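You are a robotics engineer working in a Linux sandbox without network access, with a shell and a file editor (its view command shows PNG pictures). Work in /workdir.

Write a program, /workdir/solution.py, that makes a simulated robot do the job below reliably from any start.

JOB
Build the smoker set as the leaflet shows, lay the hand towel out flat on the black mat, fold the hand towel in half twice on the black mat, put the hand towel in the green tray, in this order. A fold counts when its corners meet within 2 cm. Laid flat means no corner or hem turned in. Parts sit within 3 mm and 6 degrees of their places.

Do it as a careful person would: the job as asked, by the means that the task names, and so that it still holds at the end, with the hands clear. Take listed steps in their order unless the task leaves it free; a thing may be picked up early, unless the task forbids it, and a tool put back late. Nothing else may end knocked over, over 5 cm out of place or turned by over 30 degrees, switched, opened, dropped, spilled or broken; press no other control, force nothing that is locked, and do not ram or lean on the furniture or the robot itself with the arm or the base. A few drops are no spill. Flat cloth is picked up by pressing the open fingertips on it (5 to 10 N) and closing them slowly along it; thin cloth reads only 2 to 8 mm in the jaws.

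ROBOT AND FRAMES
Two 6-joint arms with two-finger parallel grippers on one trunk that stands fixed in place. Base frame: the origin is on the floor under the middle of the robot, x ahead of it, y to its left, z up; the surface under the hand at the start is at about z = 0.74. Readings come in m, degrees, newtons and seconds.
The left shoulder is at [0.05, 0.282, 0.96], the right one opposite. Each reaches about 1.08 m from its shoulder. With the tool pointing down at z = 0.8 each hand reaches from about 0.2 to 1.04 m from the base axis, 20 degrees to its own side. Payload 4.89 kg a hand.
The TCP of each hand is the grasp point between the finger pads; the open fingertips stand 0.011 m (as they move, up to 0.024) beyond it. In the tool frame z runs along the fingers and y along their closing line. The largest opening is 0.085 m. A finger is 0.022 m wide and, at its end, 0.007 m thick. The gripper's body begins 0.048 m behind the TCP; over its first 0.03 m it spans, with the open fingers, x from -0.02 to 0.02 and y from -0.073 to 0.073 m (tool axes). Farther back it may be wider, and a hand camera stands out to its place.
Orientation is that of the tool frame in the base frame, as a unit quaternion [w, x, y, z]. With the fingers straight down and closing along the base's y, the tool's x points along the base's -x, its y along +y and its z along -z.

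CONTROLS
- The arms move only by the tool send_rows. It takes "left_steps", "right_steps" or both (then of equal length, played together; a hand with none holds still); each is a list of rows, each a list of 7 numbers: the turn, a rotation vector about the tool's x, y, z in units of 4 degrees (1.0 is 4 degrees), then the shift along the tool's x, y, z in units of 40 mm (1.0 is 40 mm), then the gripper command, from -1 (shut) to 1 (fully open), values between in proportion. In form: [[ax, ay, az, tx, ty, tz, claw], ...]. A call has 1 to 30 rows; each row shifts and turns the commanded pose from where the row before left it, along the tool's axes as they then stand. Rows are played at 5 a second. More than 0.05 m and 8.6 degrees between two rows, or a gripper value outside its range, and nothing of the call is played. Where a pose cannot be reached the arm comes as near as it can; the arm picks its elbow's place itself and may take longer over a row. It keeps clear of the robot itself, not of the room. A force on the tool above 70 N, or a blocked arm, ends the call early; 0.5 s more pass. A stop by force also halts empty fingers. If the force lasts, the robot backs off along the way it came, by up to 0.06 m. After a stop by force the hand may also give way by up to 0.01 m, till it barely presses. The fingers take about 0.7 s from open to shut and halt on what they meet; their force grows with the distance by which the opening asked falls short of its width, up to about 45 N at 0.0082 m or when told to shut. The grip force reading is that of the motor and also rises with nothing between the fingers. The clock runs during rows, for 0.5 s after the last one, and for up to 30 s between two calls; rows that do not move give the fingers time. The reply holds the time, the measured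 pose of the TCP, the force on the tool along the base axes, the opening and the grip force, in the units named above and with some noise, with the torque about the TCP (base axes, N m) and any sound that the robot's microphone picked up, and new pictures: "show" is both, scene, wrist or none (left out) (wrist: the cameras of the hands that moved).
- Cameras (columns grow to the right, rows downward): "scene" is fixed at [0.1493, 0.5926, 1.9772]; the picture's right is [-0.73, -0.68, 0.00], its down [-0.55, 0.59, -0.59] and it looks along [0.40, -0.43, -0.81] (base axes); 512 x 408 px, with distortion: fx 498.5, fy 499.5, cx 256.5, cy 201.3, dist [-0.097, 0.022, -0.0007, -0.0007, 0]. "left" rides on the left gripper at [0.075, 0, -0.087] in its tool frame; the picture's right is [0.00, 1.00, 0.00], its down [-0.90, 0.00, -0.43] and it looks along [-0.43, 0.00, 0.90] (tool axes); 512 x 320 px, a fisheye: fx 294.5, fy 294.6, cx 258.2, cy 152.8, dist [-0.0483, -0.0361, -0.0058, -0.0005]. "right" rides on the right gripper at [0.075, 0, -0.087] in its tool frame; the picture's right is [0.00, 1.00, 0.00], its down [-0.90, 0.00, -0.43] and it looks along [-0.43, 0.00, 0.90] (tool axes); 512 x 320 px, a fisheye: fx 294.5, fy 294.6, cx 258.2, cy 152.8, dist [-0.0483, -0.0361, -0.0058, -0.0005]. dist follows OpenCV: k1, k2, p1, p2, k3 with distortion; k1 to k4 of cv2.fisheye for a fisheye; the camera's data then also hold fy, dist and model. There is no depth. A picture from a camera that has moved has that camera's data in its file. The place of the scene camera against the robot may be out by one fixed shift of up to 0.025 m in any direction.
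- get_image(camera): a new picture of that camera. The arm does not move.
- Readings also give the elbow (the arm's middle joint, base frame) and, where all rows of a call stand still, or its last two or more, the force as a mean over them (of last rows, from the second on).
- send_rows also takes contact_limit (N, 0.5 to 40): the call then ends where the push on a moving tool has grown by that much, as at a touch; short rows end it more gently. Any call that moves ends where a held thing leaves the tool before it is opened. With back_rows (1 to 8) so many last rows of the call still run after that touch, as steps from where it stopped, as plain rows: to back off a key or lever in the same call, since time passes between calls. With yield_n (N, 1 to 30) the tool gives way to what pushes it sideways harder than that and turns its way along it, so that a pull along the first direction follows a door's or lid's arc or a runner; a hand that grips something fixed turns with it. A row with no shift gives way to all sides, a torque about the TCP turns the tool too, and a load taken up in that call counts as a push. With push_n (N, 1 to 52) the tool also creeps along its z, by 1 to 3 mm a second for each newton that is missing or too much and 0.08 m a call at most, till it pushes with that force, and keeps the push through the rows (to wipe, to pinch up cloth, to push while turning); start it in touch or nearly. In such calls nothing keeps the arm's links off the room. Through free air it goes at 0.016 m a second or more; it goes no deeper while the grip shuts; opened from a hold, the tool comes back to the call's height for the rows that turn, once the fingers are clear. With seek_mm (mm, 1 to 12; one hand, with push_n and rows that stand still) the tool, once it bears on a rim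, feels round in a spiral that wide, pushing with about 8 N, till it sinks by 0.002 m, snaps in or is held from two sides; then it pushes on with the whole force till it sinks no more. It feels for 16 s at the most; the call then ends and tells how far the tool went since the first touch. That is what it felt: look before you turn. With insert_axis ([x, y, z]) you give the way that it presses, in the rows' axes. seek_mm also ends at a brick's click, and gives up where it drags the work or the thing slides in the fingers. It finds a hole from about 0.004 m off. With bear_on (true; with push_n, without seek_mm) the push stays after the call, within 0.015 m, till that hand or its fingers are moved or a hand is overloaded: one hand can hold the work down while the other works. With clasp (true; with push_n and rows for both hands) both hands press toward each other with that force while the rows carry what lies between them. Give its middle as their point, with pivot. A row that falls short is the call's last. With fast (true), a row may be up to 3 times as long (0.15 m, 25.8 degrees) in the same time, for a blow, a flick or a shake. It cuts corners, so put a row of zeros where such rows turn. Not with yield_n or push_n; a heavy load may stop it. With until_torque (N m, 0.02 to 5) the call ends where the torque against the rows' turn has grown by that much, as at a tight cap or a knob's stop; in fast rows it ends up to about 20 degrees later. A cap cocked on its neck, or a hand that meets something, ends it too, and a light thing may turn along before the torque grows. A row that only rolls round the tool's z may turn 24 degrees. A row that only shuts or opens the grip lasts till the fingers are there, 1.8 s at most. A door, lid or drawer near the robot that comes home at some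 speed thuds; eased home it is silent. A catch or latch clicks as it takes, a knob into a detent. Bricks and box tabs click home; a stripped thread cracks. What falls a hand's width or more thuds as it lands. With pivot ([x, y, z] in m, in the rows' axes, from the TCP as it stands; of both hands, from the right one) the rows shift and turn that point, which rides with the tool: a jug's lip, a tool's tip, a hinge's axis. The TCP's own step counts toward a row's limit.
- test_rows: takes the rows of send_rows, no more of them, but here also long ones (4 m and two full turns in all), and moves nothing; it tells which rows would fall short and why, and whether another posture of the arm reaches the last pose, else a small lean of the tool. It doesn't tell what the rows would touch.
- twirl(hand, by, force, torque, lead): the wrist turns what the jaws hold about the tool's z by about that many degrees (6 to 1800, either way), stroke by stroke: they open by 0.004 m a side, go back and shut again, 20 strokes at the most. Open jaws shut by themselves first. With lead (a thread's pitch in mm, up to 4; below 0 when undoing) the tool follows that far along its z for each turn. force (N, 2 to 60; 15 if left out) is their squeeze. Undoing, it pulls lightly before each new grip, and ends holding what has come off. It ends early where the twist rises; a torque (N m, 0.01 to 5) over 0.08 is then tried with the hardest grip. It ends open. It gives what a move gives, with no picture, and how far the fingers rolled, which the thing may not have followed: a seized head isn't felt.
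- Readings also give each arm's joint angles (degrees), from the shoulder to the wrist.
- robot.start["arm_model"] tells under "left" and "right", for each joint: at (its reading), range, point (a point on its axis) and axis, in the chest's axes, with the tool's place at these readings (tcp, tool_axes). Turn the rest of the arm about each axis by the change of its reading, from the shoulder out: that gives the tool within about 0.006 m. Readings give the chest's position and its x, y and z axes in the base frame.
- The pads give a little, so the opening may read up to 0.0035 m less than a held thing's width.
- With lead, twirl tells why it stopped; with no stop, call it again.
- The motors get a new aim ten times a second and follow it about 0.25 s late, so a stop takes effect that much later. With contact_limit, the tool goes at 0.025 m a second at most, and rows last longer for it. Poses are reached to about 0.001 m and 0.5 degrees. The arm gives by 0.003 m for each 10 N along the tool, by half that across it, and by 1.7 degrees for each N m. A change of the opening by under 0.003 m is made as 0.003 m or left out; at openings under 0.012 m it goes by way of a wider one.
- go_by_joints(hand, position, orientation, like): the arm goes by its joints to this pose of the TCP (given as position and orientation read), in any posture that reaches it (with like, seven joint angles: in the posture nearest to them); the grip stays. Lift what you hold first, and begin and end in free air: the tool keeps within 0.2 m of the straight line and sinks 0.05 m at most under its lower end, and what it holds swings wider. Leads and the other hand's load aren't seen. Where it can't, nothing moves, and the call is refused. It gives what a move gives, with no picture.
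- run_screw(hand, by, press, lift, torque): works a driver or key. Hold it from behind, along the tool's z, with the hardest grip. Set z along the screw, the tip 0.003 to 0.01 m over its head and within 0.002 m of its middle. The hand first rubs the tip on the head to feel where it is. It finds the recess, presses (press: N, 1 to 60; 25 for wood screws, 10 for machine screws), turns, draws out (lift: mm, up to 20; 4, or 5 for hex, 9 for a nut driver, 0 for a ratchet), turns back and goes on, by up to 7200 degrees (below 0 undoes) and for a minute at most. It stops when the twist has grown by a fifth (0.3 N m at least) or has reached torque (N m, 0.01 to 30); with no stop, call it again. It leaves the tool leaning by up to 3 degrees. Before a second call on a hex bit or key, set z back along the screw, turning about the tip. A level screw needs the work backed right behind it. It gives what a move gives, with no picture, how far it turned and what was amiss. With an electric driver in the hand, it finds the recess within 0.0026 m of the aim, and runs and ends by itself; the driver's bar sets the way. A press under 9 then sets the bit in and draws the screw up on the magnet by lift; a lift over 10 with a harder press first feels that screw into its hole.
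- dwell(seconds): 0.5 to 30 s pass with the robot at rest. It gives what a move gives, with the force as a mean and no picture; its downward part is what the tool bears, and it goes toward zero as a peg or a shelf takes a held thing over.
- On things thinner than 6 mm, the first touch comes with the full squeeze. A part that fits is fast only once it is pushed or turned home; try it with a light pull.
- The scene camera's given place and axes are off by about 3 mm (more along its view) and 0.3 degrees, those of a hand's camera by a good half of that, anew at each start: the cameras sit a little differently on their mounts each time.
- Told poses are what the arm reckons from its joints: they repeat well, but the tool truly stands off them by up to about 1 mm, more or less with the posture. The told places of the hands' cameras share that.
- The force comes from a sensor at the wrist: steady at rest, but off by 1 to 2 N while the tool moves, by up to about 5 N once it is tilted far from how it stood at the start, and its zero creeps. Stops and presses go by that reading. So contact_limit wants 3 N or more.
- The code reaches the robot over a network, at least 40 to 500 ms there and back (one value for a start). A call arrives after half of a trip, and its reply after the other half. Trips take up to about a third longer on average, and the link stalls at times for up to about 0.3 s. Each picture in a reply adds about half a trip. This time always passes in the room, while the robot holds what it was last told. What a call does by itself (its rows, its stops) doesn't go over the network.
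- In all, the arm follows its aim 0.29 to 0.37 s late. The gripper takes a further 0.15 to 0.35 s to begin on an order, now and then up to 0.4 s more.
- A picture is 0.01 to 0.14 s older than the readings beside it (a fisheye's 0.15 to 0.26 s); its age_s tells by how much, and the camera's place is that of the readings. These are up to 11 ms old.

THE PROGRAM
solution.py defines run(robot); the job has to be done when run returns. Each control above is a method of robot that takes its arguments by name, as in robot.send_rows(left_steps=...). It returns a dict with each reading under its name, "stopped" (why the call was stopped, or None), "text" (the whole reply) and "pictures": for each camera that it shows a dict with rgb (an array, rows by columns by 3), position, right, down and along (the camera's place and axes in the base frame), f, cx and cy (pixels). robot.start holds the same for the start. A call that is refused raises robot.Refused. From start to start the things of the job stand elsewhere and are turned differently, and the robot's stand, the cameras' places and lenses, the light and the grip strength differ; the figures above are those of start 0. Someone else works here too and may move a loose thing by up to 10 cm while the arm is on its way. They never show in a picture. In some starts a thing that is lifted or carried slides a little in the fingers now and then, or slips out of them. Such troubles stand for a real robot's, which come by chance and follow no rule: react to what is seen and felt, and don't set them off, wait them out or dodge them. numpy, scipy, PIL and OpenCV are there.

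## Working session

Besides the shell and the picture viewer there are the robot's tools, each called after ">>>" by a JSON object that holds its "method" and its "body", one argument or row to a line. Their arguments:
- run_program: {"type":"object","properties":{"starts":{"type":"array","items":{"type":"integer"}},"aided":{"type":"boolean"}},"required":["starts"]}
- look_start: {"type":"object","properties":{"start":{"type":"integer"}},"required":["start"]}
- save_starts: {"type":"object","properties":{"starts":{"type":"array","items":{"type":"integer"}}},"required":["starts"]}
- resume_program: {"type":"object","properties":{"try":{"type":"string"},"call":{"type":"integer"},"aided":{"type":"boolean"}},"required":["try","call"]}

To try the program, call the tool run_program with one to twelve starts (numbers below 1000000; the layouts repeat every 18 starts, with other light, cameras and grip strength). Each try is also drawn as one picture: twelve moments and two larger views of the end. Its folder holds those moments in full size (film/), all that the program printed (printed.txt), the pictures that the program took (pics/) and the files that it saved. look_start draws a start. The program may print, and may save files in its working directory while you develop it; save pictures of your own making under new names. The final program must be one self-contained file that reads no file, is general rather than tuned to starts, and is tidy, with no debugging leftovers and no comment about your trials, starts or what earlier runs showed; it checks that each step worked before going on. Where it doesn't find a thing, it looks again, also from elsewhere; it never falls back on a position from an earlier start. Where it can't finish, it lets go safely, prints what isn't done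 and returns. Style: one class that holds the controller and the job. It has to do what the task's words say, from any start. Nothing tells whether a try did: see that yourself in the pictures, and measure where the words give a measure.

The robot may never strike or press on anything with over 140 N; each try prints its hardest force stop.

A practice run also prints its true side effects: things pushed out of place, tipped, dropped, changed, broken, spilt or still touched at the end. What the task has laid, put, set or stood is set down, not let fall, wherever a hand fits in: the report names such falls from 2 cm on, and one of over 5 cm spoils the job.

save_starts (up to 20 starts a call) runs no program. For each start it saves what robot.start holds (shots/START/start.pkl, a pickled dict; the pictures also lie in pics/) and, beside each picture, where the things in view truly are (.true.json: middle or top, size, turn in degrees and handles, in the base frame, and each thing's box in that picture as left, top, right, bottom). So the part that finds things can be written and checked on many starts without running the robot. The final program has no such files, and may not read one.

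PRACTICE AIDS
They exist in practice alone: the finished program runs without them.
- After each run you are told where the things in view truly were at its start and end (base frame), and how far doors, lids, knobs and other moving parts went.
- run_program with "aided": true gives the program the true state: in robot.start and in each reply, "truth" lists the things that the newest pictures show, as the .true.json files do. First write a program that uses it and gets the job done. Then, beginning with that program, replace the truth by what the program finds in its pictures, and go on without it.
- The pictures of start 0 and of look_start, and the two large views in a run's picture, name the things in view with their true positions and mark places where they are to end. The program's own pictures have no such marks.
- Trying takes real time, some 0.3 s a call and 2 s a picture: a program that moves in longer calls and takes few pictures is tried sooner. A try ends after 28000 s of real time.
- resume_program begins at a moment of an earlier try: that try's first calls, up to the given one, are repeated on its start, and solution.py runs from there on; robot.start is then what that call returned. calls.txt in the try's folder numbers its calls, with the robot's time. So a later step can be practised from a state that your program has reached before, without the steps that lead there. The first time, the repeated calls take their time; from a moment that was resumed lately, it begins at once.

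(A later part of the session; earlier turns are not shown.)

>>> {"method": "run_program", "body": {
  "starts": [3,6,9,11,15,17,14,10,16,2,5,8],
  "aided": true
}}

```text
start 3: the program ran to its end; ended at 2347 s after 923 calls; force stops 0; side effects: none; picture: runs/016_start3/film.png
truly, at the start (base frame, m): slate serving board middle [0.715, -0.24, 0.747], turned -90.0 degrees; copper coaster middle [0.625, -0.453, 0.748], turned 21.0 degrees; small whisky glass middle [0.588, -0.261, 0.78], turned 154.0 degrees; grey chilling stone middle [0.431, -0.188, 0.752], turned -177.0 degrees; oak smoker top middle [0.475, -0.27, 0.759], turned -100.0 degrees; steel chip basket middle [0.589, -0.18, 0.751], turned -142.0 degrees; walnut smoker lid middle [0.52, -0.502, 0.757], turned -2.0 degrees; red oak chip tin middle [0.52, -0.148, 0.763], turned 77.0 degrees; blue almond dish middle [0.524, -0.373, 0.754], turned 20.0 degrees; hand towel middle [0.547, 0.412, 0.757], its own corners [[0.526, 0.46, 0.743], [0.464, 0.377, 0.745], [0.496, 0.312, 0.746], [0.558, 0.456, 0.775]], 36% lying open; black mat top [0.605, 0.095, 0.742], turned -90.0 degrees; tray top [0.767, 0.407, 0.744], turned -86.0 degrees; leaflet middle [0.874, 0.02, 0.873], turned -90.0 degrees; green tray middle [0.767, 0.407, 0.75], turned -86.0 degrees
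truly, at the end (base frame, m): slate serving board middle [0.715, -0.24, 0.747], turned -90.0 degrees; copper coaster middle [0.716, -0.24, 0.756], turned 78.0 degrees; small whisky glass middle [0.73, -0.237, 0.789], turned 129.0 degrees; grey chilling stone middle [0.431, -0.188, 0.752], turned -177.0 degrees; oak smoker top middle [0.475, -0.27, 0.759], turned -100.0 degrees; steel chip basket middle [0.589, -0.18, 0.751], turned -142.0 degrees; walnut smoker lid middle [0.52, -0.502, 0.757], turned -2.0 degrees; red oak chip tin middle [0.52, -0.148, 0.763], turned 77.0 degrees; blue almond dish middle [0.524, -0.373, 0.754], turned 20.0 degrees; hand towel middle [0.547, 0.412, 0.757], its own corners [[0.526, 0.46, 0.743], [0.464, 0.377, 0.745], [0.496, 0.312, 0.746], [0.558, 0.456, 0.775]], 36% lying open; black mat top [0.605, 0.095, 0.742], turned -90.0 degrees; tray top [0.767, 0.407, 0.744], turned -86.0 degrees; green tray middle [0.767, 0.407, 0.75], turned -86.0 degrees; pink gift box inner wall middle [0.59, -0.721, 0.741], turned to -0.0 degrees (shut 90.0, open 0.0)
truly, parts that move: pink gift box inner wall turns from 90 (shut) to 0 (open) degrees: -0 at the start, -0 to -0 on the way, -0 at the end; pink gift box wall top turns from 90 (shut) to 0 (open) degrees: -0 at the start, -0 to -0 on the way, -0 at the end; pink gift box front wall turns from 90 (shut) to 0 (open) degrees: -0 at the start, -0 to -0 on the way, -0 at the end; pink gift box left front ear turns from 90 (shut) to 0 (open) degrees: -0 at the start, -0 to -0 on the way, -0 at the end; pink gift box right front ear turns from 90 (shut) to 0 (open) degrees: -0 at the start, -0 to -0 on the way, -0 at the end
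Not done: build the smoker set; lay the hand towel out flat; fold it in half twice; put it folded in the green tray. Stopped because the glass was not found standing on the table.

start 6: the program ran to its end; ended at 1331 s after 580 calls; force stops 0; side effects: none; picture: runs/016_start6/film.png
truly, at the start (base frame, m): slate serving board middle [0.712, -0.296, 0.747], turned -88.0 degrees; copper coaster middle [0.608, -0.217, 0.748], turned -95.0 degrees; small whisky glass middle [0.591, -0.353, 0.78], turned -80.0 degrees; grey chilling stone middle [0.577, -0.439, 0.752], turned 26.0 degrees; oak smoker top middle [0.479, -0.335, 0.759], turned -20.0 degrees; steel chip basket middle [0.58, -0.149, 0.751], turned 73.0 degrees; walnut smoker lid middle [0.508, -0.231, 0.757], turned 60.0 degrees; red oak chip tin middle [0.561, -0.553, 0.763], turned -38.0 degrees; blue almond dish middle [0.479, -0.453, 0.754], turned 84.0 degrees; hand towel middle [0.497, 0.345, 0.757], its own corners [[0.492, 0.396, 0.743], [0.407, 0.337, 0.745], [0.409, 0.271, 0.752], [0.522, 0.385, 0.77]], 36% lying open; black mat top [0.605, 0.045, 0.742], turned -90.0 degrees; tray top [0.769, 0.365, 0.744], turned -80.0 degrees; green tray middle [0.769, 0.365, 0.75], turned -80.0 degrees; leaflet middle [0.874, -0.03, 0.873], turned -90.0 degrees
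truly, at the end (base frame, m): slate serving board middle [0.712, -0.296, 0.747], turned -88.0 degrees; copper coaster middle [0.711, -0.296, 0.756], turned -85.0 degrees; small whisky glass middle [0.712, -0.297, 0.792], turned -69.0 degrees; oak smoker top middle [0.712, -0.296, 0.843], turned -7.0 degrees; steel chip basket middle [0.711, -0.297, 0.861], turned -176.0 degrees; walnut smoker lid middle [0.712, -0.297, 0.879], turned -37.0 degrees; red oak chip tin middle [0.716, -0.377, 0.771], turned -87.0 degrees; blue almond dish middle [0.71, -0.216, 0.762], turned 14.0 degrees; hand towel middle [0.497, 0.345, 0.757], its own corners [[0.492, 0.396, 0.743], [0.407, 0.337, 0.745], [0.409, 0.271, 0.752], [0.522, 0.385, 0.77]], 36% lying open; black mat top [0.605, 0.045, 0.742], turned -90.0 degrees; tray top [0.769, 0.365, 0.744], turned -80.0 degrees; green tray middle [0.769, 0.365, 0.75], turned -80.0 degrees
truly, parts that move: pink gift box inner wall turns from 90 (shut) to 0 (open) degrees: -0 at the start, -0 to -0 on the way, -0 at the end; pink gift box wall top turns from 90 (shut) to 0 (open) degrees: -0 at the start, -0 to -0 on the way, -0 at the end; pink gift box front wall turns from 90 (shut) to 0 (open) degrees: -0 at the start, -0 to -0 on the way, -0 at the end; pink gift box right front ear turns from 90 (shut) to 0 (open) degrees: -0 at the start, -0 to -0 on the way, -0 at the end; pink gift box left front ear turns from 90 (shut) to 0 (open) degrees: -0 at the start, -0 to -0 on the way, -0 at the end; pink gift box right side turns from 90 (shut) to 0 (open) degrees: -0 at the start, -0 to -0 on the way, -0 at the end
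Done: the smoker set is built and the folded hand towel lies in the green tray.

start 9: the program ran to its end; ended at 927 s after 460 calls; force stops 0; side effects: none; picture: runs/016_start9/film.png
truly, at the start (base frame, m): slate serving board middle [0.815, -0.29, 0.747], turned -90.0 degrees; copper coaster middle [0.708, -0.284, 0.748], turned -101.0 degrees; small whisky glass middle [0.7, -0.373, 0.78], turned -81.0 degrees; grey chilling stone middle [0.612, -0.19, 0.752], turned -55.0 degrees; oak smoker top middle [0.595, -0.332, 0.759], turned -104.0 degrees; steel chip basket middle [0.696, -0.216, 0.751], turned -91.0 degrees; walnut smoker lid middle [0.615, -0.249, 0.757], turned -177.0 degrees; red oak chip tin middle [0.643, -0.475, 0.763], turned 125.0 degrees; blue almond dish middle [0.744, -0.532, 0.754], turned 78.0 degrees; hand towel middle [0.625, 0.39, 0.758], its own corners [[0.586, 0.431, 0.743], [0.553, 0.33, 0.746], [0.598, 0.286, 0.763], [0.625, 0.436, 0.767]], 36% lying open; black mat top [0.705, 0.045, 0.742], turned -90.0 degrees; tray top [0.906, 0.345, 0.744], turned -109.0 degrees; green tray middle [0.906, 0.345, 0.75], turned -109.0 degrees
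truly, at the end (base frame, m): slate serving board middle [0.815, -0.29, 0.747], turned -90.0 degrees; copper coaster middle [0.816, -0.291, 0.756], turned -99.0 degrees; small whisky glass middle [0.816, -0.291, 0.792], turned -77.0 degrees; grey chilling stone middle [0.82, -0.296, 0.776], turned -44.0 degrees; oak smoker top middle [0.595, -0.332, 0.759], turned -104.0 degrees; steel chip basket middle [0.696, -0.216, 0.751], turned -91.0 degrees; walnut smoker lid middle [0.615, -0.249, 0.757], turned -177.0 degrees; red oak chip tin middle [0.643, -0.475, 0.763], turned 125.0 degrees; blue almond dish middle [0.744, -0.532, 0.754], turned 78.0 degrees; hand towel middle [0.625, 0.39, 0.758], its own corners [[0.586, 0.431, 0.743], [0.553, 0.33, 0.746], [0.598, 0.286, 0.763], [0.625, 0.436, 0.767]], 36% lying open; black mat top [0.705, 0.045, 0.742], turned -90.0 degrees; tray top [0.906, 0.345, 0.744], turned -109.0 degrees
truly, parts that move: pink gift box inner wall turns from 90 (shut) to 0 (open) degrees: -0 at the start, -0 to -0 on the way, -0 at the end; pink gift box wall top turns from 90 (shut) to 0 (open) degrees: -0 at the start, -0 to -0 on the way, -0 at the end
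Not done: build the smoker set; lay the hand towel out flat; fold it in half twice; put it folded in the green tray. Stopped because the stone was not found standing on the table.

start 11: the program ran to its end; ended at 1138 s after 468 calls; force stops 0; side effects: none; picture: runs/016_start11/film.png
truly, at the start (base frame, m): slate serving board middle [0.798, -0.356, 0.747], turned -91.0 degrees; copper coaster middle [0.694, -0.453, 0.748], turned -166.0 degrees; small whisky glass middle [0.65, -0.225, 0.78], turned 82.0 degrees; grey chilling stone middle [0.524, -0.204, 0.752], turned -21.0 degrees; oak smoker top middle [0.687, -0.355, 0.759], turned 78.0 degrees; steel chip basket middle [0.732, -0.199, 0.751], turned -128.0 degrees; walnut smoker lid middle [0.594, -0.31, 0.757], turned 152.0 degrees; red oak chip tin middle [0.609, -0.509, 0.763], turned -56.0 degrees; blue almond dish middle [0.703, -0.596, 0.754], turned 30.0 degrees; hand towel middle [0.622, 0.328, 0.757], its own corners [[0.588, 0.371, 0.743], [0.549, 0.275, 0.745], [0.602, 0.21, 0.76], [0.622, 0.375, 0.769]], 38% lying open; black mat top [0.705, -0.005, 0.742], turned -90.0 degrees; tray top [0.907, 0.307, 0.744], turned -84.0 degrees
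truly, at the end (base frame, m): slate serving board middle [0.798, -0.356, 0.747], turned -91.0 degrees; copper coaster middle [0.798, -0.356, 0.756], turned -178.0 degrees; small whisky glass middle [0.798, -0.357, 0.792], turned 73.0 degrees; grey chilling stone middle [0.798, -0.356, 0.776], turned -90.0 degrees; oak smoker top middle [0.798, -0.357, 0.843], turned 85.0 degrees; steel chip basket middle [0.797, -0.357, 0.861], turned -137.0 degrees; walnut smoker lid middle [0.797, -0.357, 0.879], turned 145.0 degrees; red oak chip tin middle [0.796, -0.437, 0.771], turned -93.0 degrees; blue almond dish middle [0.799, -0.276, 0.762], turned -39.0 degrees; hand towel middle [0.622, 0.328, 0.757], its own corners [[0.588, 0.371, 0.743], [0.549, 0.275, 0.745], [0.602, 0.21, 0.76], [0.622, 0.375, 0.769]], 38% lying open; black mat top [0.705, -0.005, 0.742], turned -90.0 degrees; tray top [0.907, 0.307, 0.744], turned -84.0 degrees
truly, parts that move: pink gift box inner wall turns from 90 (shut) to 0 (open) degrees: -0 at the start, -0 to -0 on the way, -0 at the end; pink gift box wall top turns from 90 (shut) to 0 (open) degrees: -0 at the start, -0 to -0 on the way, -0 at the end; pink gift box front wall turns from 90 (shut) to 0 (open) degrees: -0 at the start, -0 to -0 on the way, -0 at the end; pink gift box right front ear turns from 90 (shut) to 0 (open) degrees: -0 at the start, -0 to -0 on the way, -0 at the end; pink gift box left front ear turns from 90 (shut) to 0 (open) degrees: -0 at the start, -0 to -0 on the way, -0 at the end
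Done: the smoker set is built and the folded hand towel lies in the green tray.

start 15: the program ran to its end; ended at 1920 s after 776 calls; force stops 0; side effects: none; picture: runs/016_start15/film.png
truly, at the start (base frame, m): slate serving board middle [0.795, -0.292, 0.747], turned -92.0 degrees; copper coaster middle [0.658, -0.265, 0.748], turned -91.0 degrees; small whisky glass middle [0.697, -0.359, 0.78], turned -95.0 degrees; grey chilling stone middle [0.542, -0.167, 0.752], turned 12.0 degrees; oak smoker top middle [0.597, -0.361, 0.759], turned 136.0 degrees; steel chip basket middle [0.647, -0.187, 0.751], turned -152.0 degrees; walnut smoker lid middle [0.563, -0.242, 0.757], turned 51.0 degrees; red oak chip tin middle [0.573, -0.472, 0.763], turned 51.0 degrees; blue almond dish middle [0.713, -0.497, 0.754], turned 43.0 degrees; hand towel middle [0.624, 0.294, 0.757], its own corners [[0.605, 0.339, 0.743], [0.533, 0.271, 0.745], [0.564, 0.188, 0.751], [0.682, 0.302, 0.77]], 40% lying open; black mat top [0.705, 0.045, 0.742], turned -90.0 degrees; tray top [0.904, 0.358, 0.744], turned -96.0 degrees
truly, at the end (base frame, m): slate serving board middle [0.795, -0.292, 0.747], turned -92.0 degrees; copper coaster middle [0.795, -0.291, 0.756], turned -30.0 degrees; small whisky glass middle [0.796, -0.291, 0.792], turned -83.0 degrees; grey chilling stone middle [0.796, -0.292, 0.776], turned -93.0 degrees; oak smoker top middle [0.796, -0.291, 0.843], turned 147.0 degrees; steel chip basket middle [0.797, -0.29, 0.861], turned -86.0 degrees; walnut smoker lid middle [0.798, -0.291, 0.879], turned 48.0 degrees; red oak chip tin middle [0.792, -0.372, 0.771], turned -92.0 degrees; blue almond dish middle [0.738, -0.282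, 0.764], turned 171.0 degrees; hand towel middle [0.624, 0.294, 0.757], its own corners [[0.605, 0.339, 0.743], [0.533, 0.271, 0.745], [0.564, 0.188, 0.751], [0.682, 0.302, 0.77]], 40% lying open; black mat top [0.705, 0.045, 0.742], turned -90.0 degrees; tray top [0.904, 0.358, 0.744], turned -96.0 degrees
truly, parts that move: pink gift box inner wall turns from 90 (shut) to 0 (open) degrees: -0 at the start, -0 to -0 on the way, -0 at the end; pink gift box wall top turns from 90 (shut) to 0 (open) degrees: -0 at the start, -0 to -0 on the way, -0 at the end; pink gift box front wall turns from 90 (shut) to 0 (open) degrees: -0 at the start, -0 to -0 on the way, -0 at the end; pink gift box right front ear turns from 90 (shut) to 0 (open) degrees: -0 at the start, -0 to -0 on the way, -0 at the end; pink gift box left front ear turns from 90 (shut) to 0 (open) degrees: -0 at the start, -0 to -0 on the way, -0 at the end
Not done: build the smoker set; lay the hand towel out flat; fold it in half twice; put it folded in the green tray. Stopped because the dish could not be set in its place.

start 17: the program ran to its end; ended at 2725 s after 1059 calls; force stops 0; side effects: none; picture: runs/016_start17/film.png
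truly, at the start (base frame, m): slate serving board middle [0.865, -0.29, 0.747], turned -90.0 degrees; copper coaster middle [0.726, -0.259, 0.748], turned -129.0 degrees; small whisky glass middle [0.714, -0.156, 0.781], turned 4.0 degrees; grey chilling stone middle [0.783, -0.37, 0.752], turned 7.0 degrees; oak smoker top middle [0.642, -0.547, 0.759], turned -94.0 degrees; steel chip basket middle [0.605, -0.199, 0.751], turned 120.0 degrees; walnut smoker lid middle [0.624, -0.318, 0.757], turned 158.0 degrees; red oak chip tin middle [0.573, -0.453, 0.763], turned 104.0 degrees; blue almond dish middle [0.673, -0.39, 0.754], turned -5.0 degrees; hand towel middle [0.677, 0.328, 0.759], its own corners [[0.643, 0.384, 0.743], [0.618, 0.267, 0.747], [0.636, 0.225, 0.749], [0.682, 0.338, 0.781]], 36% lying open; black mat top [0.755, 0.045, 0.742], turned -90.0 degrees; tray top [0.972, 0.338, 0.744], turned -92.0 degrees
truly, at the end (base frame, m): slate serving board middle [0.865, -0.29, 0.747], turned -90.0 degrees; copper coaster middle [0.866, -0.288, 0.756], turned 169.0 degrees; small whisky glass middle [0.866, -0.29, 0.792], turned -8.0 degrees; grey chilling stone middle [0.867, -0.29, 0.776], turned 2.0 degrees; oak smoker top middle [0.865, -0.29, 0.843], turned -65.0 degrees; steel chip basket middle [0.791, -0.249, 0.755], turned 117.0 degrees; walnut smoker lid middle [0.624, -0.318, 0.757], turned 158.0 degrees; red oak chip tin middle [0.573, -0.453, 0.763], turned 104.0 degrees; blue almond dish middle [0.673, -0.39, 0.754], turned -5.0 degrees; hand towel middle [0.677, 0.328, 0.759], its own corners [[0.643, 0.384, 0.743], [0.618, 0.267, 0.747], [0.636, 0.225, 0.749], [0.682, 0.338, 0.781]], 36% lying open; black mat top [0.755, 0.045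, 0.742], turned -90.0 degrees; tray top [0.972, 0.338, 0.744], turned -92.0 degrees
truly, parts that move: pink gift box inner wall turns from 90 (shut) to 0 (open) degrees: -0 at the start, -0 to -0 on the way, -0 at the end; pink gift box wall top turns from 90 (shut) to 0 (open) degrees: -0 at the start, -0 to -0 on the way, -0 at the end; pink gift box right side turns from 90 (shut) to 0 (open) degrees: -0 at the start, -0 to -0 on the way, -0 at the end; pink gift box right front ear turns from 90 (shut) to 0 (open) degrees: -0 at the start, -0 to -0 on the way, -0 at the end; pink gift box front wall turns from 90 (shut) to 0 (open) degrees: -0 at the start, -0 to -0 on the way, -0 at the end; pink gift box left front ear turns from 90 (shut) to 0 (open) degrees: -0 at the start, -0 to -0 on the way, -0 at the end; pink gift box left side turns from 90 (shut) to 0 (open) degrees: -0 at the start, -0 to -0 on the way, -0 at the end
Not done: build the smoker set; lay the hand towel out flat; fold it in half twice; put it folded in the green tray. Stopped because the basket was not found standing on the table.

start 14: the program ran to its end; ended at 1191 s after 523 calls; force stops 0; side effects: none; picture: runs/016_start14/film.png
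truly, at the start (base frame, m): slate serving board middle [0.881, -0.382, 0.747], turned -90.0 degrees; copper coaster middle [0.778, -0.332, 0.748], turned 63.0 degrees; small whisky glass middle [0.7, -0.552, 0.78], turned 53.0 degrees; grey chilling stone middle [0.799, -0.247, 0.753], turned -73.0 degrees; oak smoker top middle [0.736, -0.438, 0.759], turned 116.0 degrees; steel chip basket middle [0.977, -0.433, 0.751], turned 72.0 degrees; walnut smoker lid middle [0.803, -0.567, 0.757], turned -22.0 degrees; red oak chip tin middle [0.638, -0.364, 0.763], turned -102.0 degrees; blue almond dish middle [0.679, -0.278, 0.754], turned -69.0 degrees; hand towel middle [0.72, 0.244, 0.758], its own corners [[0.715, 0.298, 0.743], [0.631, 0.235, 0.745], [0.635, 0.164, 0.753], [0.748, 0.276, 0.783]], 37% lying open; black mat top [0.805, -0.055, 0.742], turned -90.0 degrees; tray top [0.976, 0.28, 0.744], turned -83.0 degrees
truly, at the end (base frame, m): slate serving board middle [0.881, -0.382, 0.747], turned -90.0 degrees; copper coaster middle [0.882, -0.381, 0.756], turned 57.0 degrees; small whisky glass middle [0.881, -0.381, 0.792], turned 67.0 degrees; grey chilling stone middle [0.878, -0.379, 0.776], turned -96.0 degrees; oak smoker top middle [0.881, -0.381, 0.843], turned 123.0 degrees; steel chip basket middle [0.882, -0.381, 0.861], turned 128.0 degrees; walnut smoker lid middle [0.881, -0.382, 0.879], turned -163.0 degrees; red oak chip tin middle [0.881, -0.463, 0.771], turned -89.0 degrees; blue almond dish middle [0.882, -0.3, 0.762], turned 154.0 degrees; hand towel middle [0.72, 0.244, 0.758], its own corners [[0.715, 0.298, 0.743], [0.631, 0.235, 0.745], [0.635, 0.164, 0.753], [0.748, 0.276, 0.783]], 37% lying open; black mat top [0.805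, -0.055, 0.742], turned -90.0 degrees; tray top [0.976, 0.28, 0.744], turned -83.0 degrees
truly, parts that move: pink gift box inner wall turns from 90 (shut) to 0 (open) degrees: -0 at the start, -0 to -0 on the way, -0 at the end; pink gift box wall top turns from 90 (shut) to 0 (open) degrees: -0 at the start, -0 to -0 on the way, -0 at the end; pink gift box right front ear turns from 90 (shut) to 0 (open) degrees: -0 at the start, -0 to -0 on the way, -0 at the end; pink gift box front wall turns from 90 (shut) to 0 (open) degrees: -0 at the start, -0 to -0 on the way, -0 at the end; pink gift box left front ear turns from 90 (shut) to 0 (open) degrees: -0 at the start, -0 to -0 on the way, -0 at the end
Done: the smoker set is built and the folded hand towel lies in the green tray.

start 10: the program ran to its end; ended at 1252 s after 552 calls; force stops 0; side effects: none; picture: runs/016_start10/film.png
truly, at the start (base frame, m): slate serving board middle [0.765, -0.371, 0.747], turned -8.0 degrees; copper coaster middle [0.716, -0.515, 0.748], turned 155.0 degrees; small whisky glass middle [0.59, -0.609, 0.78], turned 153.0 degrees; grey chilling stone middle [0.476, -0.317, 0.752], turned 0.0 degrees; oak smoker top middle [0.484, -0.387, 0.759], turned -10.0 degrees; steel chip basket middle [0.721, -0.22, 0.751], turned 45.0 degrees; walnut smoker lid middle [0.501, -0.48, 0.757], turned 171.0 degrees; red oak chip tin middle [0.59, -0.246, 0.763], turned -22.0 degrees; blue almond dish middle [0.582, -0.471, 0.754], turned 29.0 degrees; hand towel middle [0.524, 0.324, 0.757], its own corners [[0.517, 0.374, 0.743], [0.431, 0.309, 0.746], [0.433, 0.258, 0.75], [0.575, 0.325, 0.768]], 39% lying open; black mat top [0.605, -0.005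, 0.742], turned -90.0 degrees; tray top [0.764, 0.328, 0.744], turned -96.0 degrees; leaflet middle [0.874, -0.08, 0.873], turned -90.0 degrees; green tray middle [0.764, 0.328, 0.75], turned -96.0 degrees
truly, at the end (base frame, m): slate serving board middle [0.765, -0.371, 0.747], turned -8.0 degrees; copper coaster middle [0.765, -0.37, 0.756], turned 165.0 degrees; small whisky glass middle [0.766, -0.37, 0.792], turned -167.0 degrees; grey chilling stone middle [0.766, -0.373, 0.776], turned 82.0 degrees; oak smoker top middle [0.765, -0.37, 0.843], turned 128.0 degrees; steel chip basket middle [0.765, -0.37, 0.861], turned 32.0 degrees; walnut smoker lid middle [0.765, -0.37, 0.879], turned 155.0 degrees; red oak chip tin middle [0.846, -0.382, 0.771], turned 175.0 degrees; blue almond dish middle [0.685, -0.359, 0.762], turned 12.0 degrees; hand towel middle [0.524, 0.324, 0.757], its own corners [[0.517, 0.374, 0.743], [0.431, 0.309, 0.746], [0.433, 0.258, 0.75], [0.575, 0.325, 0.768]], 39% lying open; black mat top [0.605, -0.005, 0.742], turned -90.0 degrees; tray top [0.764, 0.328, 0.744], turned -96.0 degrees; green tray middle [0.764, 0.328, 0.75], turned -96.0 degrees
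truly, parts that move: pink gift box inner wall turns from 90 (shut) to 0 (open) degrees: -0 at the start, -0 to -0 on the way, -0 at the end; pink gift box wall top turns from 90 (shut) to 0 (open) degrees: -0 at the start, -0 to -0 on the way, -0 at the end; pink gift box left front ear turns from 90 (shut) to 0 (open) degrees: -0 at the start, -0 to -0 on the way, -0 at the end; pink gift box front wall turns from 90 (shut) to 0 (open) degrees: -0 at the start, -0 to -0 on the way, -0 at the end; pink gift box right front ear turns from 90 (shut) to 0 (open) degrees: -0 at the start, -0 to -0 on the way, -0 at the end
Done: the smoker set is built and the folded hand towel lies in the green tray.

start 16: the program ran to its end; ended at 1584 s after 657 calls; force stops 0; side effects: none; picture: runs/016_start16/film.png
truly, at the start (base frame, m): slate serving board middle [0.77, 0.006, 0.747], turned 57.0 degrees; copper coaster middle [0.533, 0.16, 0.748], turned -117.0 degrees; small whisky glass middle [0.58, 0.053, 0.78], turned -103.0 degrees; grey chilling stone middle [0.444, 0.217, 0.752], turned 55.0 degrees; oak smoker top middle [0.471, 0.025, 0.759], turned -79.0 degrees; steel chip basket middle [0.589, 0.239, 0.751], turned -37.0 degrees; walnut smoker lid middle [0.424, 0.141, 0.757], turned -121.0 degrees; red oak chip tin middle [0.526, -0.136, 0.763], turned -174.0 degrees; blue almond dish middle [0.602, -0.045, 0.754], turned 64.0 degrees; hand towel middle [0.523, 0.826, 0.757], its own corners [[0.487, 0.865, 0.743], [0.453, 0.765, 0.745], [0.491, 0.723, 0.763], [0.521, 0.874, 0.767]], 35% lying open; black mat top [0.605, 0.445, 0.742], turned -90.0 degrees; tray top [0.787, 0.773, 0.744], turned -105.0 degrees
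truly, at the end (base frame, m): slate serving board middle [0.77, 0.006, 0.747], turned 57.0 degrees; copper coaster middle [0.77, 0.005, 0.756], turned -147.0 degrees; small whisky glass middle [0.771, 0.005, 0.792], turned 122.0 degrees; grey chilling stone middle [0.771, 0.007, 0.776], turned 55.0 degrees; oak smoker top middle [0.771, 0.005, 0.843], turned -91.0 degrees; steel chip basket middle [0.77, 0.006, 0.861], turned 29.0 degrees; walnut smoker lid middle [0.771, 0.005, 0.879], turned -154.0 degrees; red oak chip tin middle [0.727, -0.063, 0.771], turned -123.0 degrees; blue almond dish middle [0.814, 0.074, 0.762], turned -48.0 degrees; hand towel middle [0.523, 0.826, 0.757], its own corners [[0.487, 0.865, 0.743], [0.453, 0.765, 0.745], [0.491, 0.723, 0.763], [0.521, 0.874, 0.767]], 35% lying open; black mat top [0.605, 0.445, 0.742], turned -90.0 degrees; tray top [0.787, 0.773, 0.744], turned -105.0 degrees; pink gift box right front ear middle [0.487, -0.431, 0.741], turned to -0.0 degrees (shut 90.0, open 0.0); pink gift box front wall middle [0.59, -0.43, 0.741], turned to -0.0 degrees (shut 90.0, open 0.0); pink gift box wall top middle [0.59, -0.4, 0.741], turned to -0.0 degrees (shut 90.0, open 0.0); pink gift box inner wall middle [0.59, -0.371, 0.741], turned to -0.0 degrees (shut 90.0, open 0.0)
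truly, parts that move: pink gift box inner wall turns from 90 (shut) to 0 (open) degrees: -0 at the start, -0 to -0 on the way, -0 at the end; pink gift box wall top turns from 90 (shut) to 0 (open) degrees: -0 at the start, -0 to -0 on the way, -0 at the end; pink gift box right front ear turns from 90 (shut) to 0 (open) degrees: -0 at the start, -0 to -0 on the way, -0 at the end; pink gift box left front ear turns from 90 (shut) to 0 (open) degrees: -0 at the start, -0 to -0 on the way, -0 at the end; pink gift box right side turns from 90 (shut) to 0 (open) degrees: -0 at the start, -0 to -0 on the way, -0 at the end; pink gift box front wall turns from 90 (shut) to 0 (open) degrees: -0 at the start, -0 to -0 on the way, -0 at the end
Done: the smoker set is built and the folded hand towel lies in the green tray.

start 2: the program ran to its end; ended at 1034 s after 447 calls; force stops 0; side effects: none; picture: runs/016_start2/film.png
truly, at the start (base frame, m): slate serving board middle [0.862, -0.326, 0.747], turned -88.0 degrees; copper coaster middle [0.746, -0.263, 0.748], turned -89.0 degrees; small whisky glass middle [0.717, -0.341, 0.78], turned -92.0 degrees; grey chilling stone middle [0.593, -0.289, 0.752], turned 101.0 degrees; oak smoker top middle [0.614, -0.398, 0.759], turned -170.0 degrees; steel chip basket middle [0.767, -0.196, 0.752], turned 42.0 degrees; walnut smoker lid middle [0.654, -0.226, 0.757], turned -107.0 degrees; red oak chip tin middle [0.627, -0.565, 0.763], turned -51.0 degrees; blue almond dish middle [0.737, -0.5, 0.754], turned -30.0 degrees; hand towel middle [0.677, 0.318, 0.758], its own corners [[0.659, 0.368, 0.743], [0.591, 0.289, 0.745], [0.609, 0.237, 0.757], [0.694, 0.359, 0.775]], 35% lying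 open; black mat top [0.755, -0.005, 0.742], turned -90.0 degrees; tray top [0.91, 0.304, 0.744], turned -88.0 degrees
truly, at the end (base frame, m): slate serving board middle [0.862, -0.326, 0.747], turned -88.0 degrees; copper coaster middle [0.862, -0.326, 0.756], turned -67.0 degrees; small whisky glass middle [0.863, -0.325, 0.792], turned -92.0 degrees; grey chilling stone middle [0.862, -0.325, 0.776], turned 179.0 degrees; oak smoker top middle [0.863, -0.325, 0.843], turned -149.0 degrees; steel chip basket middle [0.863, -0.325, 0.861], turned 95.0 degrees; walnut smoker lid middle [0.862, -0.326, 0.879], turned -116.0 degrees; red oak chip tin middle [0.865, -0.413, 0.776], turned -86.0 degrees; blue almond dish middle [0.861, -0.244, 0.762], turned -90.0 degrees; hand towel middle [0.677, 0.318, 0.758], its own corners [[0.659, 0.368, 0.743], [0.591, 0.289, 0.745], [0.609, 0.237, 0.757], [0.694, 0.359, 0.775]], 35% lying open; black mat top [0.755, -0.005, 0.742], turned -90.0 degrees; tray top [0.91, 0.304, 0.744], turned -88.0 degrees
truly, parts that move: pink gift box inner wall turns from 90 (shut) to 0 (open) degrees: -0 at the start, -0 to -0 on the way, -0 at the end; pink gift box wall top turns from 90 (shut) to 0 (open) degrees: -0 at the start, -0 to -0 on the way, -0 at the end; pink gift box right front ear turns from 90 (shut) to 0 (open) degrees: -0 at the start, -0 to -0 on the way, -0 at the end; pink gift box front wall turns from 90 (shut) to 0 (open) degrees: -0 at the start, -0 to -0 on the way, -0 at the end
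Done: the smoker set is built and the folded hand towel lies in the green tray.

start 5: the program ran to its end; ended at 1203 s after 530 calls; force stops 0; side effects: none; picture: runs/016_start5/film.png
truly, at the start (base frame, m): slate serving board middle [0.878, -0.271, 0.747], turned 176.0 degrees; copper coaster middle [0.653, -0.49, 0.748], turned -102.0 degrees; small whisky glass middle [0.667, -0.308, 0.78], turned -58.0 degrees; grey chilling stone middle [0.668, -0.154, 0.752], turned 57.0 degrees; oak smoker top middle [0.524, -0.256, 0.759], turned -106.0 degrees; steel chip basket middle [0.521, -0.162, 0.751], turned -16.0 degrees; walnut smoker lid middle [0.696, -0.221, 0.757], turned -175.0 degrees; red oak chip tin middle [0.562, -0.353, 0.763], turned 97.0 degrees; blue almond dish middle [0.535, -0.502, 0.754], turned -54.0 degrees; hand towel middle [0.575, 0.369, 0.759], its own corners [[0.541, 0.411, 0.743], [0.504, 0.304, 0.745], [0.534, 0.269, 0.767], [0.71, 0.448, 0.743]], 41% lying open; black mat top [0.655, 0.095, 0.742], turned -90.0 degrees; tray top [0.857, 0.421, 0.744], turned -79.0 degrees; green tray middle [0.857, 0.421, 0.75], turned -79.0 degrees
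truly, at the end (base frame, m): slate serving board middle [0.878, -0.271, 0.747], turned 176.0 degrees; copper coaster middle [0.877, -0.272, 0.756], turned -45.0 degrees; small whisky glass middle [0.879, -0.272, 0.792], turned -47.0 degrees; grey chilling stone middle [0.878, -0.272, 0.776], turned 86.0 degrees; oak smoker top middle [0.878, -0.272, 0.843], turned -64.0 degrees; steel chip basket middle [0.878, -0.272, 0.861], turned 1.0 degrees; walnut smoker lid middle [0.879, -0.272, 0.879], turned -175.0 degrees; red oak chip tin middle [0.959, -0.277, 0.771], turned -6.0 degrees; blue almond dish middle [0.797, -0.267, 0.762], turned -25.0 degrees; hand towel middle [0.575, 0.369, 0.759], its own corners [[0.541, 0.411, 0.743], [0.504, 0.304, 0.745], [0.534, 0.269, 0.767], [0.71, 0.448, 0.743]], 41% lying open; black mat top [0.655, 0.095, 0.742], turned -90.0 degrees; tray top [0.857, 0.421, 0.744], turned -79.0 degrees; pink gift box inner wall middle [0.64, -0.721, 0.741], turned to -0.0 degrees (shut 90.0, open 0.0)
truly, parts that move: pink gift box inner wall turns from 90 (shut) to 0 (open) degrees: -0 at the start, -0 to -0 on the way, -0 at the end; pink gift box wall top turns from 90 (shut) to 0 (open) degrees: -0 at the start, -0 to -0 on the way, -0 at the end; pink gift box front wall turns from 90 (shut) to 0 (open) degrees: -0 at the start, -0 to -0 on the way, -0 at the end; pink gift box right front ear turns from 90 (shut) to 0 (open) degrees: -0 at the start, -0 to -0 on the way, -0 at the end; pink gift box left front ear turns from 90 (shut) to 0 (open) degrees: -0 at the start, -0 to -0 on the way, -0 at the end
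Done: the smoker set is built and the folded hand towel lies in the green tray.

start 8: the program ran to its end; ended at 950 s after 411 calls; force stops 0; side effects: sm leaflet on the floor; picture: runs/016_start8/film.png
truly, at the start (base frame, m): slate serving board middle [0.704, -0.176, 0.749], turned 96.0 degrees; copper coaster middle [0.573, -0.208, 0.748], turned 89.0 degrees; small whisky glass middle [0.478, -0.148, 0.78], turned 54.0 degrees; grey chilling stone middle [0.637, -0.403, 0.752], turned 1.0 degrees; oak smoker top middle [0.474, -0.269, 0.759], turned -80.0 degrees; steel chip basket middle [0.598, -0.322, 0.751], turned 105.0 degrees; walnut smoker lid middle [0.74, -0.378, 0.757], turned -24.0 degrees; red oak chip tin middle [0.561, -0.407, 0.763], turned -37.0 degrees; blue almond dish middle [0.446, -0.413, 0.754], turned 43.0 degrees; hand towel middle [0.529, 0.44, 0.758], its own corners [[0.492, 0.495, 0.743], [0.465, 0.381, 0.746], [0.482, 0.342, 0.749], [0.544, 0.464, 0.762]], 38% lying open; black mat top [0.605, 0.095, 0.742], turned -90.0 degrees; tray top [0.786, 0.426, 0.744], turned -89.0 degrees; green tray middle [0.786, 0.426, 0.75], turned -89.0 degrees; leaflet middle [0.874, 0.02, 0.873], turned -90.0 degrees
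truly, at the end (base frame, m): slate serving board middle [0.718, -0.313, 0.747], turned 93.0 degrees; copper coaster middle [0.573, 0.026, 0.772], turned 165.0 degrees; small whisky glass middle [0.584, -0.385, 0.767], turned 112.0 degrees; grey chilling stone middle [0.638, -0.409, 0.752], turned 14.0 degrees; oak smoker top middle [0.458, -0.372, 0.759], turned -39.0 degrees; steel chip basket middle [0.607, -0.427, 0.752], turned 75.0 degrees; walnut smoker lid middle [0.744, -0.451, 0.757], turned -23.0 degrees; red oak chip tin middle [0.557, -0.435, 0.763], turned -30.0 degrees; blue almond dish middle [0.441, -0.427, 0.754], turned 39.0 degrees; hand towel middle [0.529, 0.44, 0.758], its own corners [[0.492, 0.495, 0.743], [0.465, 0.381, 0.746], [0.482, 0.342, 0.749], [0.544, 0.464, 0.762]], 38% lying open; black mat top [0.605, 0.095, 0.742], turned -90.0 degrees; tray top [0.786, 0.426, 0.744], turned -89.0 degrees; green tray middle [0.786, 0.426, 0.75], turned -89.0 degrees; pink gift box inner wall middle [0.59, -0.721, 0.741], turned to -0.0 degrees (shut 90.0, open 0.0)
truly, parts that move: pink gift box inner wall turns from 90 (shut) to 0 (open) degrees: -0 at the start, -0 to -0 on the way, -0 at the end; pink gift box wall top turns from 90 (shut) to 0 (open) degrees: -0 at the start, -0 to -0 on the way, -0 at the end; pink gift box left front ear turns from 90 (shut) to 0 (open) degrees: -0 at the start, -0 to -0 on the way, -0 at the end; pink gift box right front ear turns from 90 (shut) to 0 (open) degrees: -0 at the start, -0 to -0 on the way, -0 at the end; pink gift box front wall turns from 90 (shut) to 0 (open) degrees: -0 at the start, -0 to -0 on the way, -0 at the end
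Not done: build the smoker set; lay the hand towel out flat; fold it in half twice; put it folded in the green tray. Stopped because there is no room to take the fallen glass.
```

```bash
cd /workdir; grep -vE "^ #" runs/016_start8/log.txt | cut -c1-200 | sed -n '1,45p'
```

```text
FOUND [2, 5, 7, 9, 11] {'board': [0.706, -0.177, 0.741, 96.0]}
FOUND [2, 5, 7, 9, 11] {'coaster': [0.573, -0.209, 0.74, 0.0], 'glass': [0.48, -0.148, 0.74, 0.0], 'stone': [0.638, -0.404, 0.74, 1.125], 'top': [0.475, -0.27, 0.74, 0.0], 'basket': [0.599, -0.323, 0.
MEASURE board pic [12] True [0.7049, -0.1766, 0.7411, 96.075] moved [-1.0, 0.5, 0.0] 0.57 TRUE ([0.704, -0.176], 0.74, 96.0, 1)
MEASURE board pic [13] True [0.7054, -0.1764, 0.7411, 96.225] moved [0.5, 0.1, 0.0] 0.60 TRUE ([0.704, -0.176], 0.74, 96.0, 1)
MEASURE board pic [14] True [0.7052, -0.176, 0.7411, 96.3] moved [-0.1, 0.4, 0.0] 0.63 TRUE ([0.704, -0.176], 0.74, 96.0, 1)
CAL True [0.59, 0.2, -0.92] [0.7051, -0.1764, 0.7411, 96.275]
MEASURE board pic [15] True [0.7093, -0.2083, 0.74, 96.275] moved [0.7, -0.4, 0.0] 0.56 TRUE ([0.708, -0.208], 0.74, 96.0, 0)
MEASURE board pic [16] True [0.7095, -0.2082, 0.74, 96.275] moved [0.1, 0.2, 0.0] 0.61 TRUE ([0.708, -0.208], 0.74, 96.0, 0)
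MEASURE board pic [17] True [0.7096, -0.2083, 0.74, 96.125] moved [0.1, -0.2, 0.0] 0.61 TRUE ([0.708, -0.208], 0.74, 96.0, 0)
CAL True [0.64, 0.27, -0.92] [0.7095, -0.2083, 0.74, 96.225]
PLAN coaster [(10, 0.0), (6, 0.0)]
MEASURE coaster pic [18, 19] True [0.5747, -0.2084, 0.74, 0.0] moved [1.7, 0.8, 0.0] 0.52 TRUE ([0.573, -0.208], 0.74, 89.0, 0)
PLAN coaster [(10, 0.0), (6, 0.0)]
MEASURE coaster pic [20] True [0.574, -0.2087, 0.74, 0.0] moved [-0.8, -0.3, 0.0] 0.50 TRUE ([0.573, -0.208], 0.74, 89.0, 0)
DROPPED coaster 4 [0.62, -0.209, 0.797] ([0.573, -0.209], 0.74, 88.0, 0)
MEASURE board pic [22] True [0.7093, -0.208, 0.74, 96.3] moved [-0.1, 0.3, 0.0] 0.57 TRUE ([0.708, -0.208], 0.74, 96.0, 0)
MEASURE board pic [23] True [0.7095, -0.208, 0.74, 96.3] moved [0.1, 0.0, 0.0] 0.60 TRUE ([0.708, -0.208], 0.74, 96.0, 0)
MEASURE board pic [24] True [0.7096, -0.208, 0.74, 96.075] moved [0.1, 0.0, 0.0] 0.62 TRUE ([0.708, -0.208], 0.74, 96.0, 0)
CAL True [0.56, 0.41, -0.83] [0.7095, -0.2079, 0.74, 96.3]
MEASURE board pic [25, 26] True [0.7096, -0.2081, 0.74, 95.925] moved [0.1, -0.1, 0.0] 0.55 TRUE ([0.708, -0.208], 0.74, 96.0, 0)
MEASURE coaster pic [25, 26] True [0.7094, -0.2082, 0.748, -83.7] moved [-0.1, -0.3, 0.0] 0.30 TRUE ([0.573, -0.209], 0.74, 88.0, 0)
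SITS coaster [-0.15, -0.15, 0.0] 0.38
PLAN coaster [(6, 0.0), (6, 0.0)]
MEASURE coaster pic [27] True [0.7051, -0.2082, 0.748, -83.7] moved [-4.4, 0.0, 0.0] 0.33 TRUE ([0.573, -0.209], 0.74, 88.0, 0)
PLAN coaster [(6, 0.0), (6, 0.0)]
MEASURE coaster pic [28, 29] True [0.7092, -0.2082, 0.748, -83.7] moved [-0.2, 0.0, 0.0] 0.29 TRUE ([0.573, -0.209], 0.74, 88.0, 0)
FOUND [30, 31, 32, 33, 34, 35] {'coaster': [0.574, -0.208, 0.74, 0.0], 'glass': [0.479, -0.148, 0.74, 0.0], 'stone': [0.638, -0.403, 0.74, 0.75], 'top': [0.474, -0.269, 0.74, 0.0], 'basket': [0.599, -
PLAN coaster [(10, 0.0), (6, 0.0)]
MEASURE coaster pic [36, 37] True [0.5744, -0.2089, 0.74, 0.0] moved [0.7, -0.9, 0.0] 0.56 TRUE ([0.573, -0.209], 0.74, 88.0, 0)
PLAN coaster [(10, 0.0), (6, 0.0)]
MEASURE coaster pic [38] True [0.5738, -0.2092, 0.74, 0.0] moved [-0.6, -0.3, 0.0] 0.52 TRUE ([0.573, -0.209], 0.74, 88.0, 0)
MEASURE board pic [39] True [0.7094, -0.2082, 0.74, 96.225] moved [-0.1, -0.2, 0.0] 0.53 TRUE ([0.708, -0.208], 0.74, 96.0, 0)
DEPTH coaster [0.0, 0.0] -0.6 7.0 [0.3, 0.0, 1.1] [0.0, -0.01, 0.01]
MEASURE board pic [40, 41] True [0.7096, -0.2082, 0.74, 96.15] moved [0.0, -0.1, 0.0] 0.57 TRUE ([0.708, -0.208], 0.74, 96.0, 0)
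MEASURE coaster pic [40, 41] True [0.709, -0.2084, 0.748, -84.075] moved [-0.5, -0.3, 0.0] 0.64 TRUE ([0.708, -0.208], 0.748, 84.0, 0)
SITS coaster [-0.52, -0.15, 0.0] -0.22
PLACED coaster 130 ([0.708, -0.208], 0.748, 84.0, 0)
PLAN glass [(20, 0.0), (6, 0.0)]
MEASURE glass pic [42, 43] True [0.4793, -0.1484, 0.74, 0.0] moved [0.1, -0.4, 0.0] 0.72 TRUE ([0.478, -0.148], 0.74, 54.0, 0)
PLAN glass [(20, 0.0), (6, 0.0)]
MEASURE glass pic [44] True [0.4798, -0.1481, 0.74, 0.0] moved [0.5, 0.3, 0.0] 0.73 TRUE ([0.478, -0.148], 0.74, 54.0, 0)
DROPPED glass 21 [0.709, -0.209, 0.867] ([0.6, -0.244], 0.722, -67.0, 85)
MEASURE board pic [46] True [0.7094, -0.2079, 0.74, 96.375] moved [-0.1, 0.3, 0.0] 0.53 TRUE ([0.708, -0.208], 0.74, 96.0, 0)
MEASURE board pic [47] True [0.7093, -0.2079, 0.74, 96.375] moved [-0.1, 0.0, 0.0] 0.61 TRUE ([0.708, -0.208], 0.74, 96.0, 0)
MEASURE board pic [48] True [0.7096, -0.2082, 0.74, 96.375] moved [0.3, -0.3, 0.0] 0.60 TRUE ([0.708, -0.208], 0.74, 96.0, 0)
```

View /workdir/runs/016_start8/film.png

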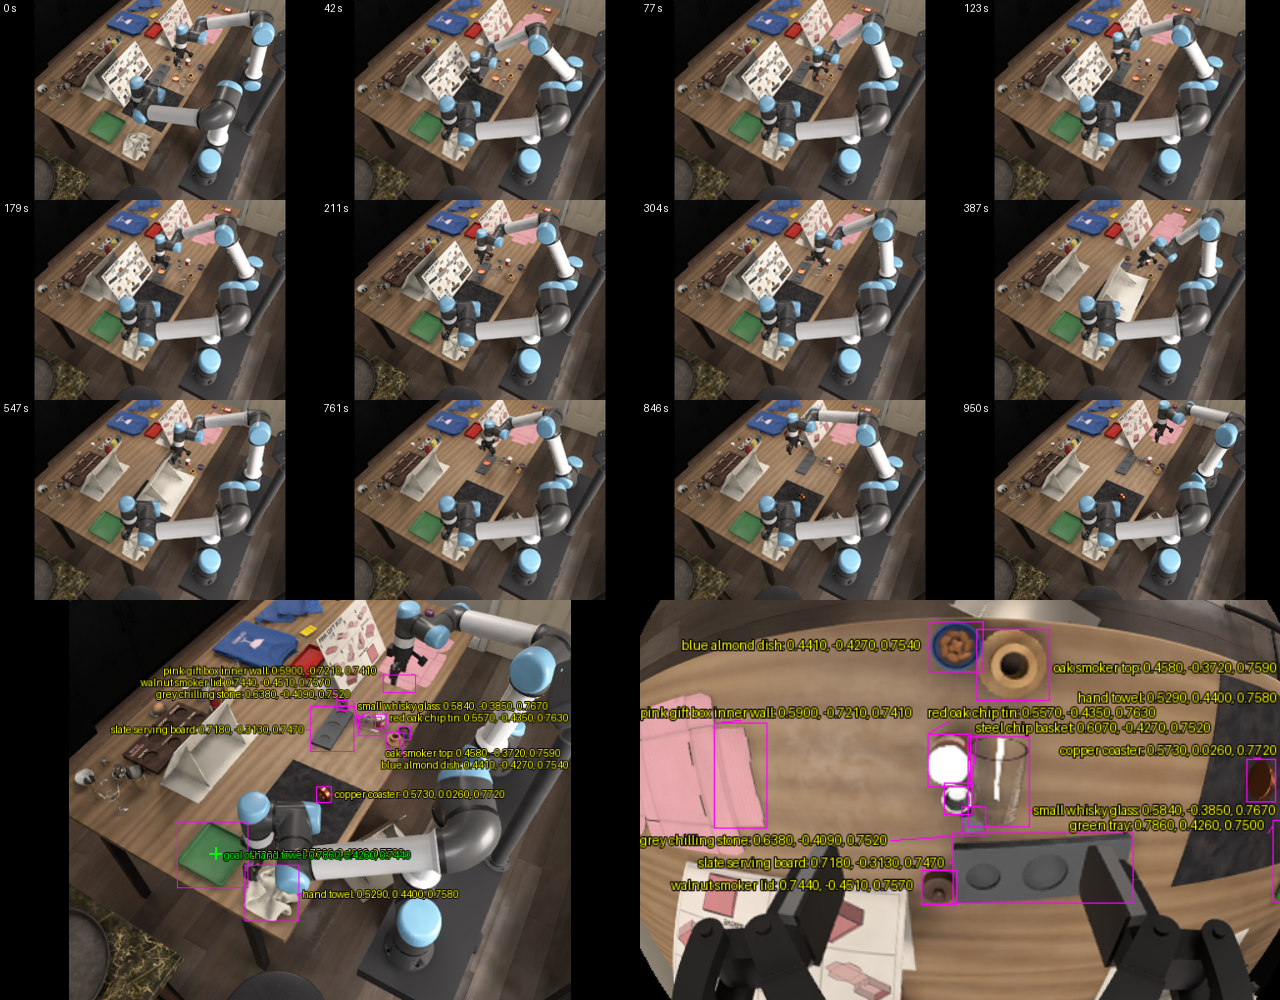

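```bash
cd /workdir; awk '/DROPPED glass/{f=1} f' runs/016_start8/log.txt | grep -v "MEASURE board" | grep -v " pic right" | cut -c1-230 | sed -n '1,42p'
```

```text
DROPPED glass 21 [0.709, -0.209, 0.867] ([0.6, -0.244], 0.722, -67.0, 85)
 #100 t 213.9 7  r [0.7092, -0.2094, 0.8669] F[0.3, 0.4, -0.5] g0.0749   rt3
 #101 t 215.7 5  r [0.7098, -0.2094, 0.9036] F[0.0, 0.4, -0.9] g0.0749   rt2
 #102 t 219.0 13  r [0.7185, -0.2239, 0.8595] F[-0.1, 0.1, 0.8] g0.0848   rt4
 #104 t 223.1 15  r [0.7262, -0.202, 0.8602] F[0.6, -0.5, -0.2] g0.0848   rt4
 #106 t 227.0 14  r [0.7067, -0.1903, 0.8596] F[0.5, -0.5, 0.2] g0.0848   rt4
CAL True [0.36, 0.4, -0.71] [0.7094, -0.2079, 0.74, 96.35]
 #108 t 229.3 6  r [0.7061, -0.1809, 0.9081] F[0.3, 0.0, -0.7] g0.0848   rt2
 #110 t 235.6 27  r [0.7126, -0.2347, 0.908] F[0.6, 0.1, 0.0] g0.0848   rt6
MEASURE glass pic [49, 50] False [0.7094, -0.2079, 0.752, -83.65] moved [0.0, 0.0, 0.0] 0.09 TRUE ([0.6, -0.244], 0.722, -67.0, 85)
 #112 t 239.6 16  r [0.4882, 0.0569, 0.9993] F[0.3, -0.7, -0.3] g0.0848   rt4
 #114 t 242.5 10  r [0.489, -0.1737, 0.9986] F[0.1, 0.0, -0.4] g0.0848   rt3
 #116 t 245.4 10  r [0.4875, -0.4039, 0.9984] F[0.2, 0.2, -0.2] g0.0848   rt2
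 #118 t 248.2 10  r [0.6886, -0.4031, 0.9982] F[-0.1, -0.4, 0.0] g0.0848   rt3
 #120 t 251.1 10  r [0.6878, -0.173, 0.9986] F[0.8, -0.6, -0.3] g0.0848   rt3
 #122 t 253.9 10  r [0.6278, 0.0361, 0.9983] F[0.4, -0.3, -0.3] g0.0848   rt3
FOUND [51, 52, 53, 54, 55, 56] {'glass': None, 'stone': [0.638, -0.403, 0.74, 1.125], 'top': [0.474, -0.269, 0.74, 0.0], 'basket': [0.599, -0.323, 0.74, 0.0], 'lid': [0.741, -0.378, 0.74, 0.0], 'tin': [0.561, -0.408, 0.74, 0.0], '
 #124 t 258.6 6  r [0.558, 0.0562, 0.998] F[1.2, -0.5, -0.3] g0.0848   rt4
 #126 t 261.5 10  r [0.559, -0.1725, 0.9983] F[0.3, 0.0, 0.0] g0.0848   rt3
 #128 t 264.3 10  r [0.5571, -0.4033, 0.9972] F[0.7, 0.3, -0.4] g0.0848   rt2
 #130 t 267.2 10  r [0.7583, -0.404, 0.9986] F[0.4, -0.5, 0.0] g0.0848   rt3
 #132 t 270.1 10  r [0.7584, -0.1729, 0.9978] F[0.2, -0.2, -0.5] g0.0848   rt3
 #134 t 272.9 10  r [0.6974, 0.0363, 0.9977] F[-0.2, -0.7, -0.6] g0.0848   rt3
FOUND [57, 58, 59, 60, 61, 62] {'glass': None, 'stone': [0.638, -0.403, 0.74, 1.125], 'top': [0.475, -0.269, 0.74, 0.0], 'basket': [0.599, -0.323, 0.74, 0.0], 'lid': [0.741, -0.378, 0.74, 0.0], 'tin': [0.563, -0.407, 0.74, 0.0], '
FALLEN? glass [[0.18, 0.6, -0.24], [0.18, 0.6, -0.24], [0.13, 0.9, -0.23], [0.12, 0.45, -0.31]]
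 #136 t 286.8 18  r [0.5952, -0.2645, 0.8653] F[0.6, 0.4, -0.6] g0.0848   rt12
 #138 t 291.2 18  r [0.6238, -0.2443, 0.865] F[-0.2, -0.5, -0.3] g0.0848   rt4
 #140 t 295.7 18  r [0.5952, -0.2254, 0.8652] F[1.0, -1.0, -0.1] g0.0848   rt4
FALLEN glass [63, 64, 65] 0.34 [0.6393, -0.2334, 0.7644] 85.0 -164.0 ([0.6, -0.244], 0.722, -67.0, 85)
 #142 t 303.8 30  r [0.5908, -0.262, 0.8652] F[0.9, -0.2, -0.3] g0.0848   rt7
 #143 t 305.0 2  r [0.5907, -0.262, 0.8651] F[0.7, 0.0, 0.1] g0.0848   rt2
 #145 t 309.4 18  r [0.62, -0.2432, 0.8655] F[-0.1, -0.1, -0.1] g0.0848   rt4
 #147 t 313.9 18  r [0.591, -0.2229, 0.8651] F[0.3, -0.6, -0.5] g0.0848   rt4
FALLEN glass [66, 67, 68] 0.35 [0.6391, -0.2332, 0.7636] 84.0 -164.0 ([0.6, -0.244], 0.722, -67.0, 85)
 #149 t 322.0 30  r [0.9035, -0.2181, 0.96] F[0.0, 0.0, 0.1] g0.0848   rt7
 #150 t 323.1 2  r [0.9034, -0.2181, 0.9601] F[0.3, -0.4, 0.0] g0.0848   rt2
 #152 t 327.6 18  r [0.8962, -0.2249, 0.9898] F[20.2, 1.1, 48.8] g0.0863   rt5
 #153 t 331.4 15  r [0.5027, -0.4291, 1.0247] F[0.6, -0.3, -0.2] g0.0848   rt5
SHORT right [0.5, -0.42, 1.04] 0.018
 #154 t 335.4 16  r [0.8935, -0.2247, 0.9622] F[0.8, -0.7, -0.7] g0.0848   rt4
 #156 t 339.0 14  r [0.9011, -0.2214, 0.9233] F[0.8, -0.6, -0.1] g0.0848   rt3
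FALLEN glass [69, 70, 71] 0.09 [0.8619, -0.2276, 0.7629] 89.0 1.0 ([0.613, -0.295], 0.721, -72.0, 85)
```

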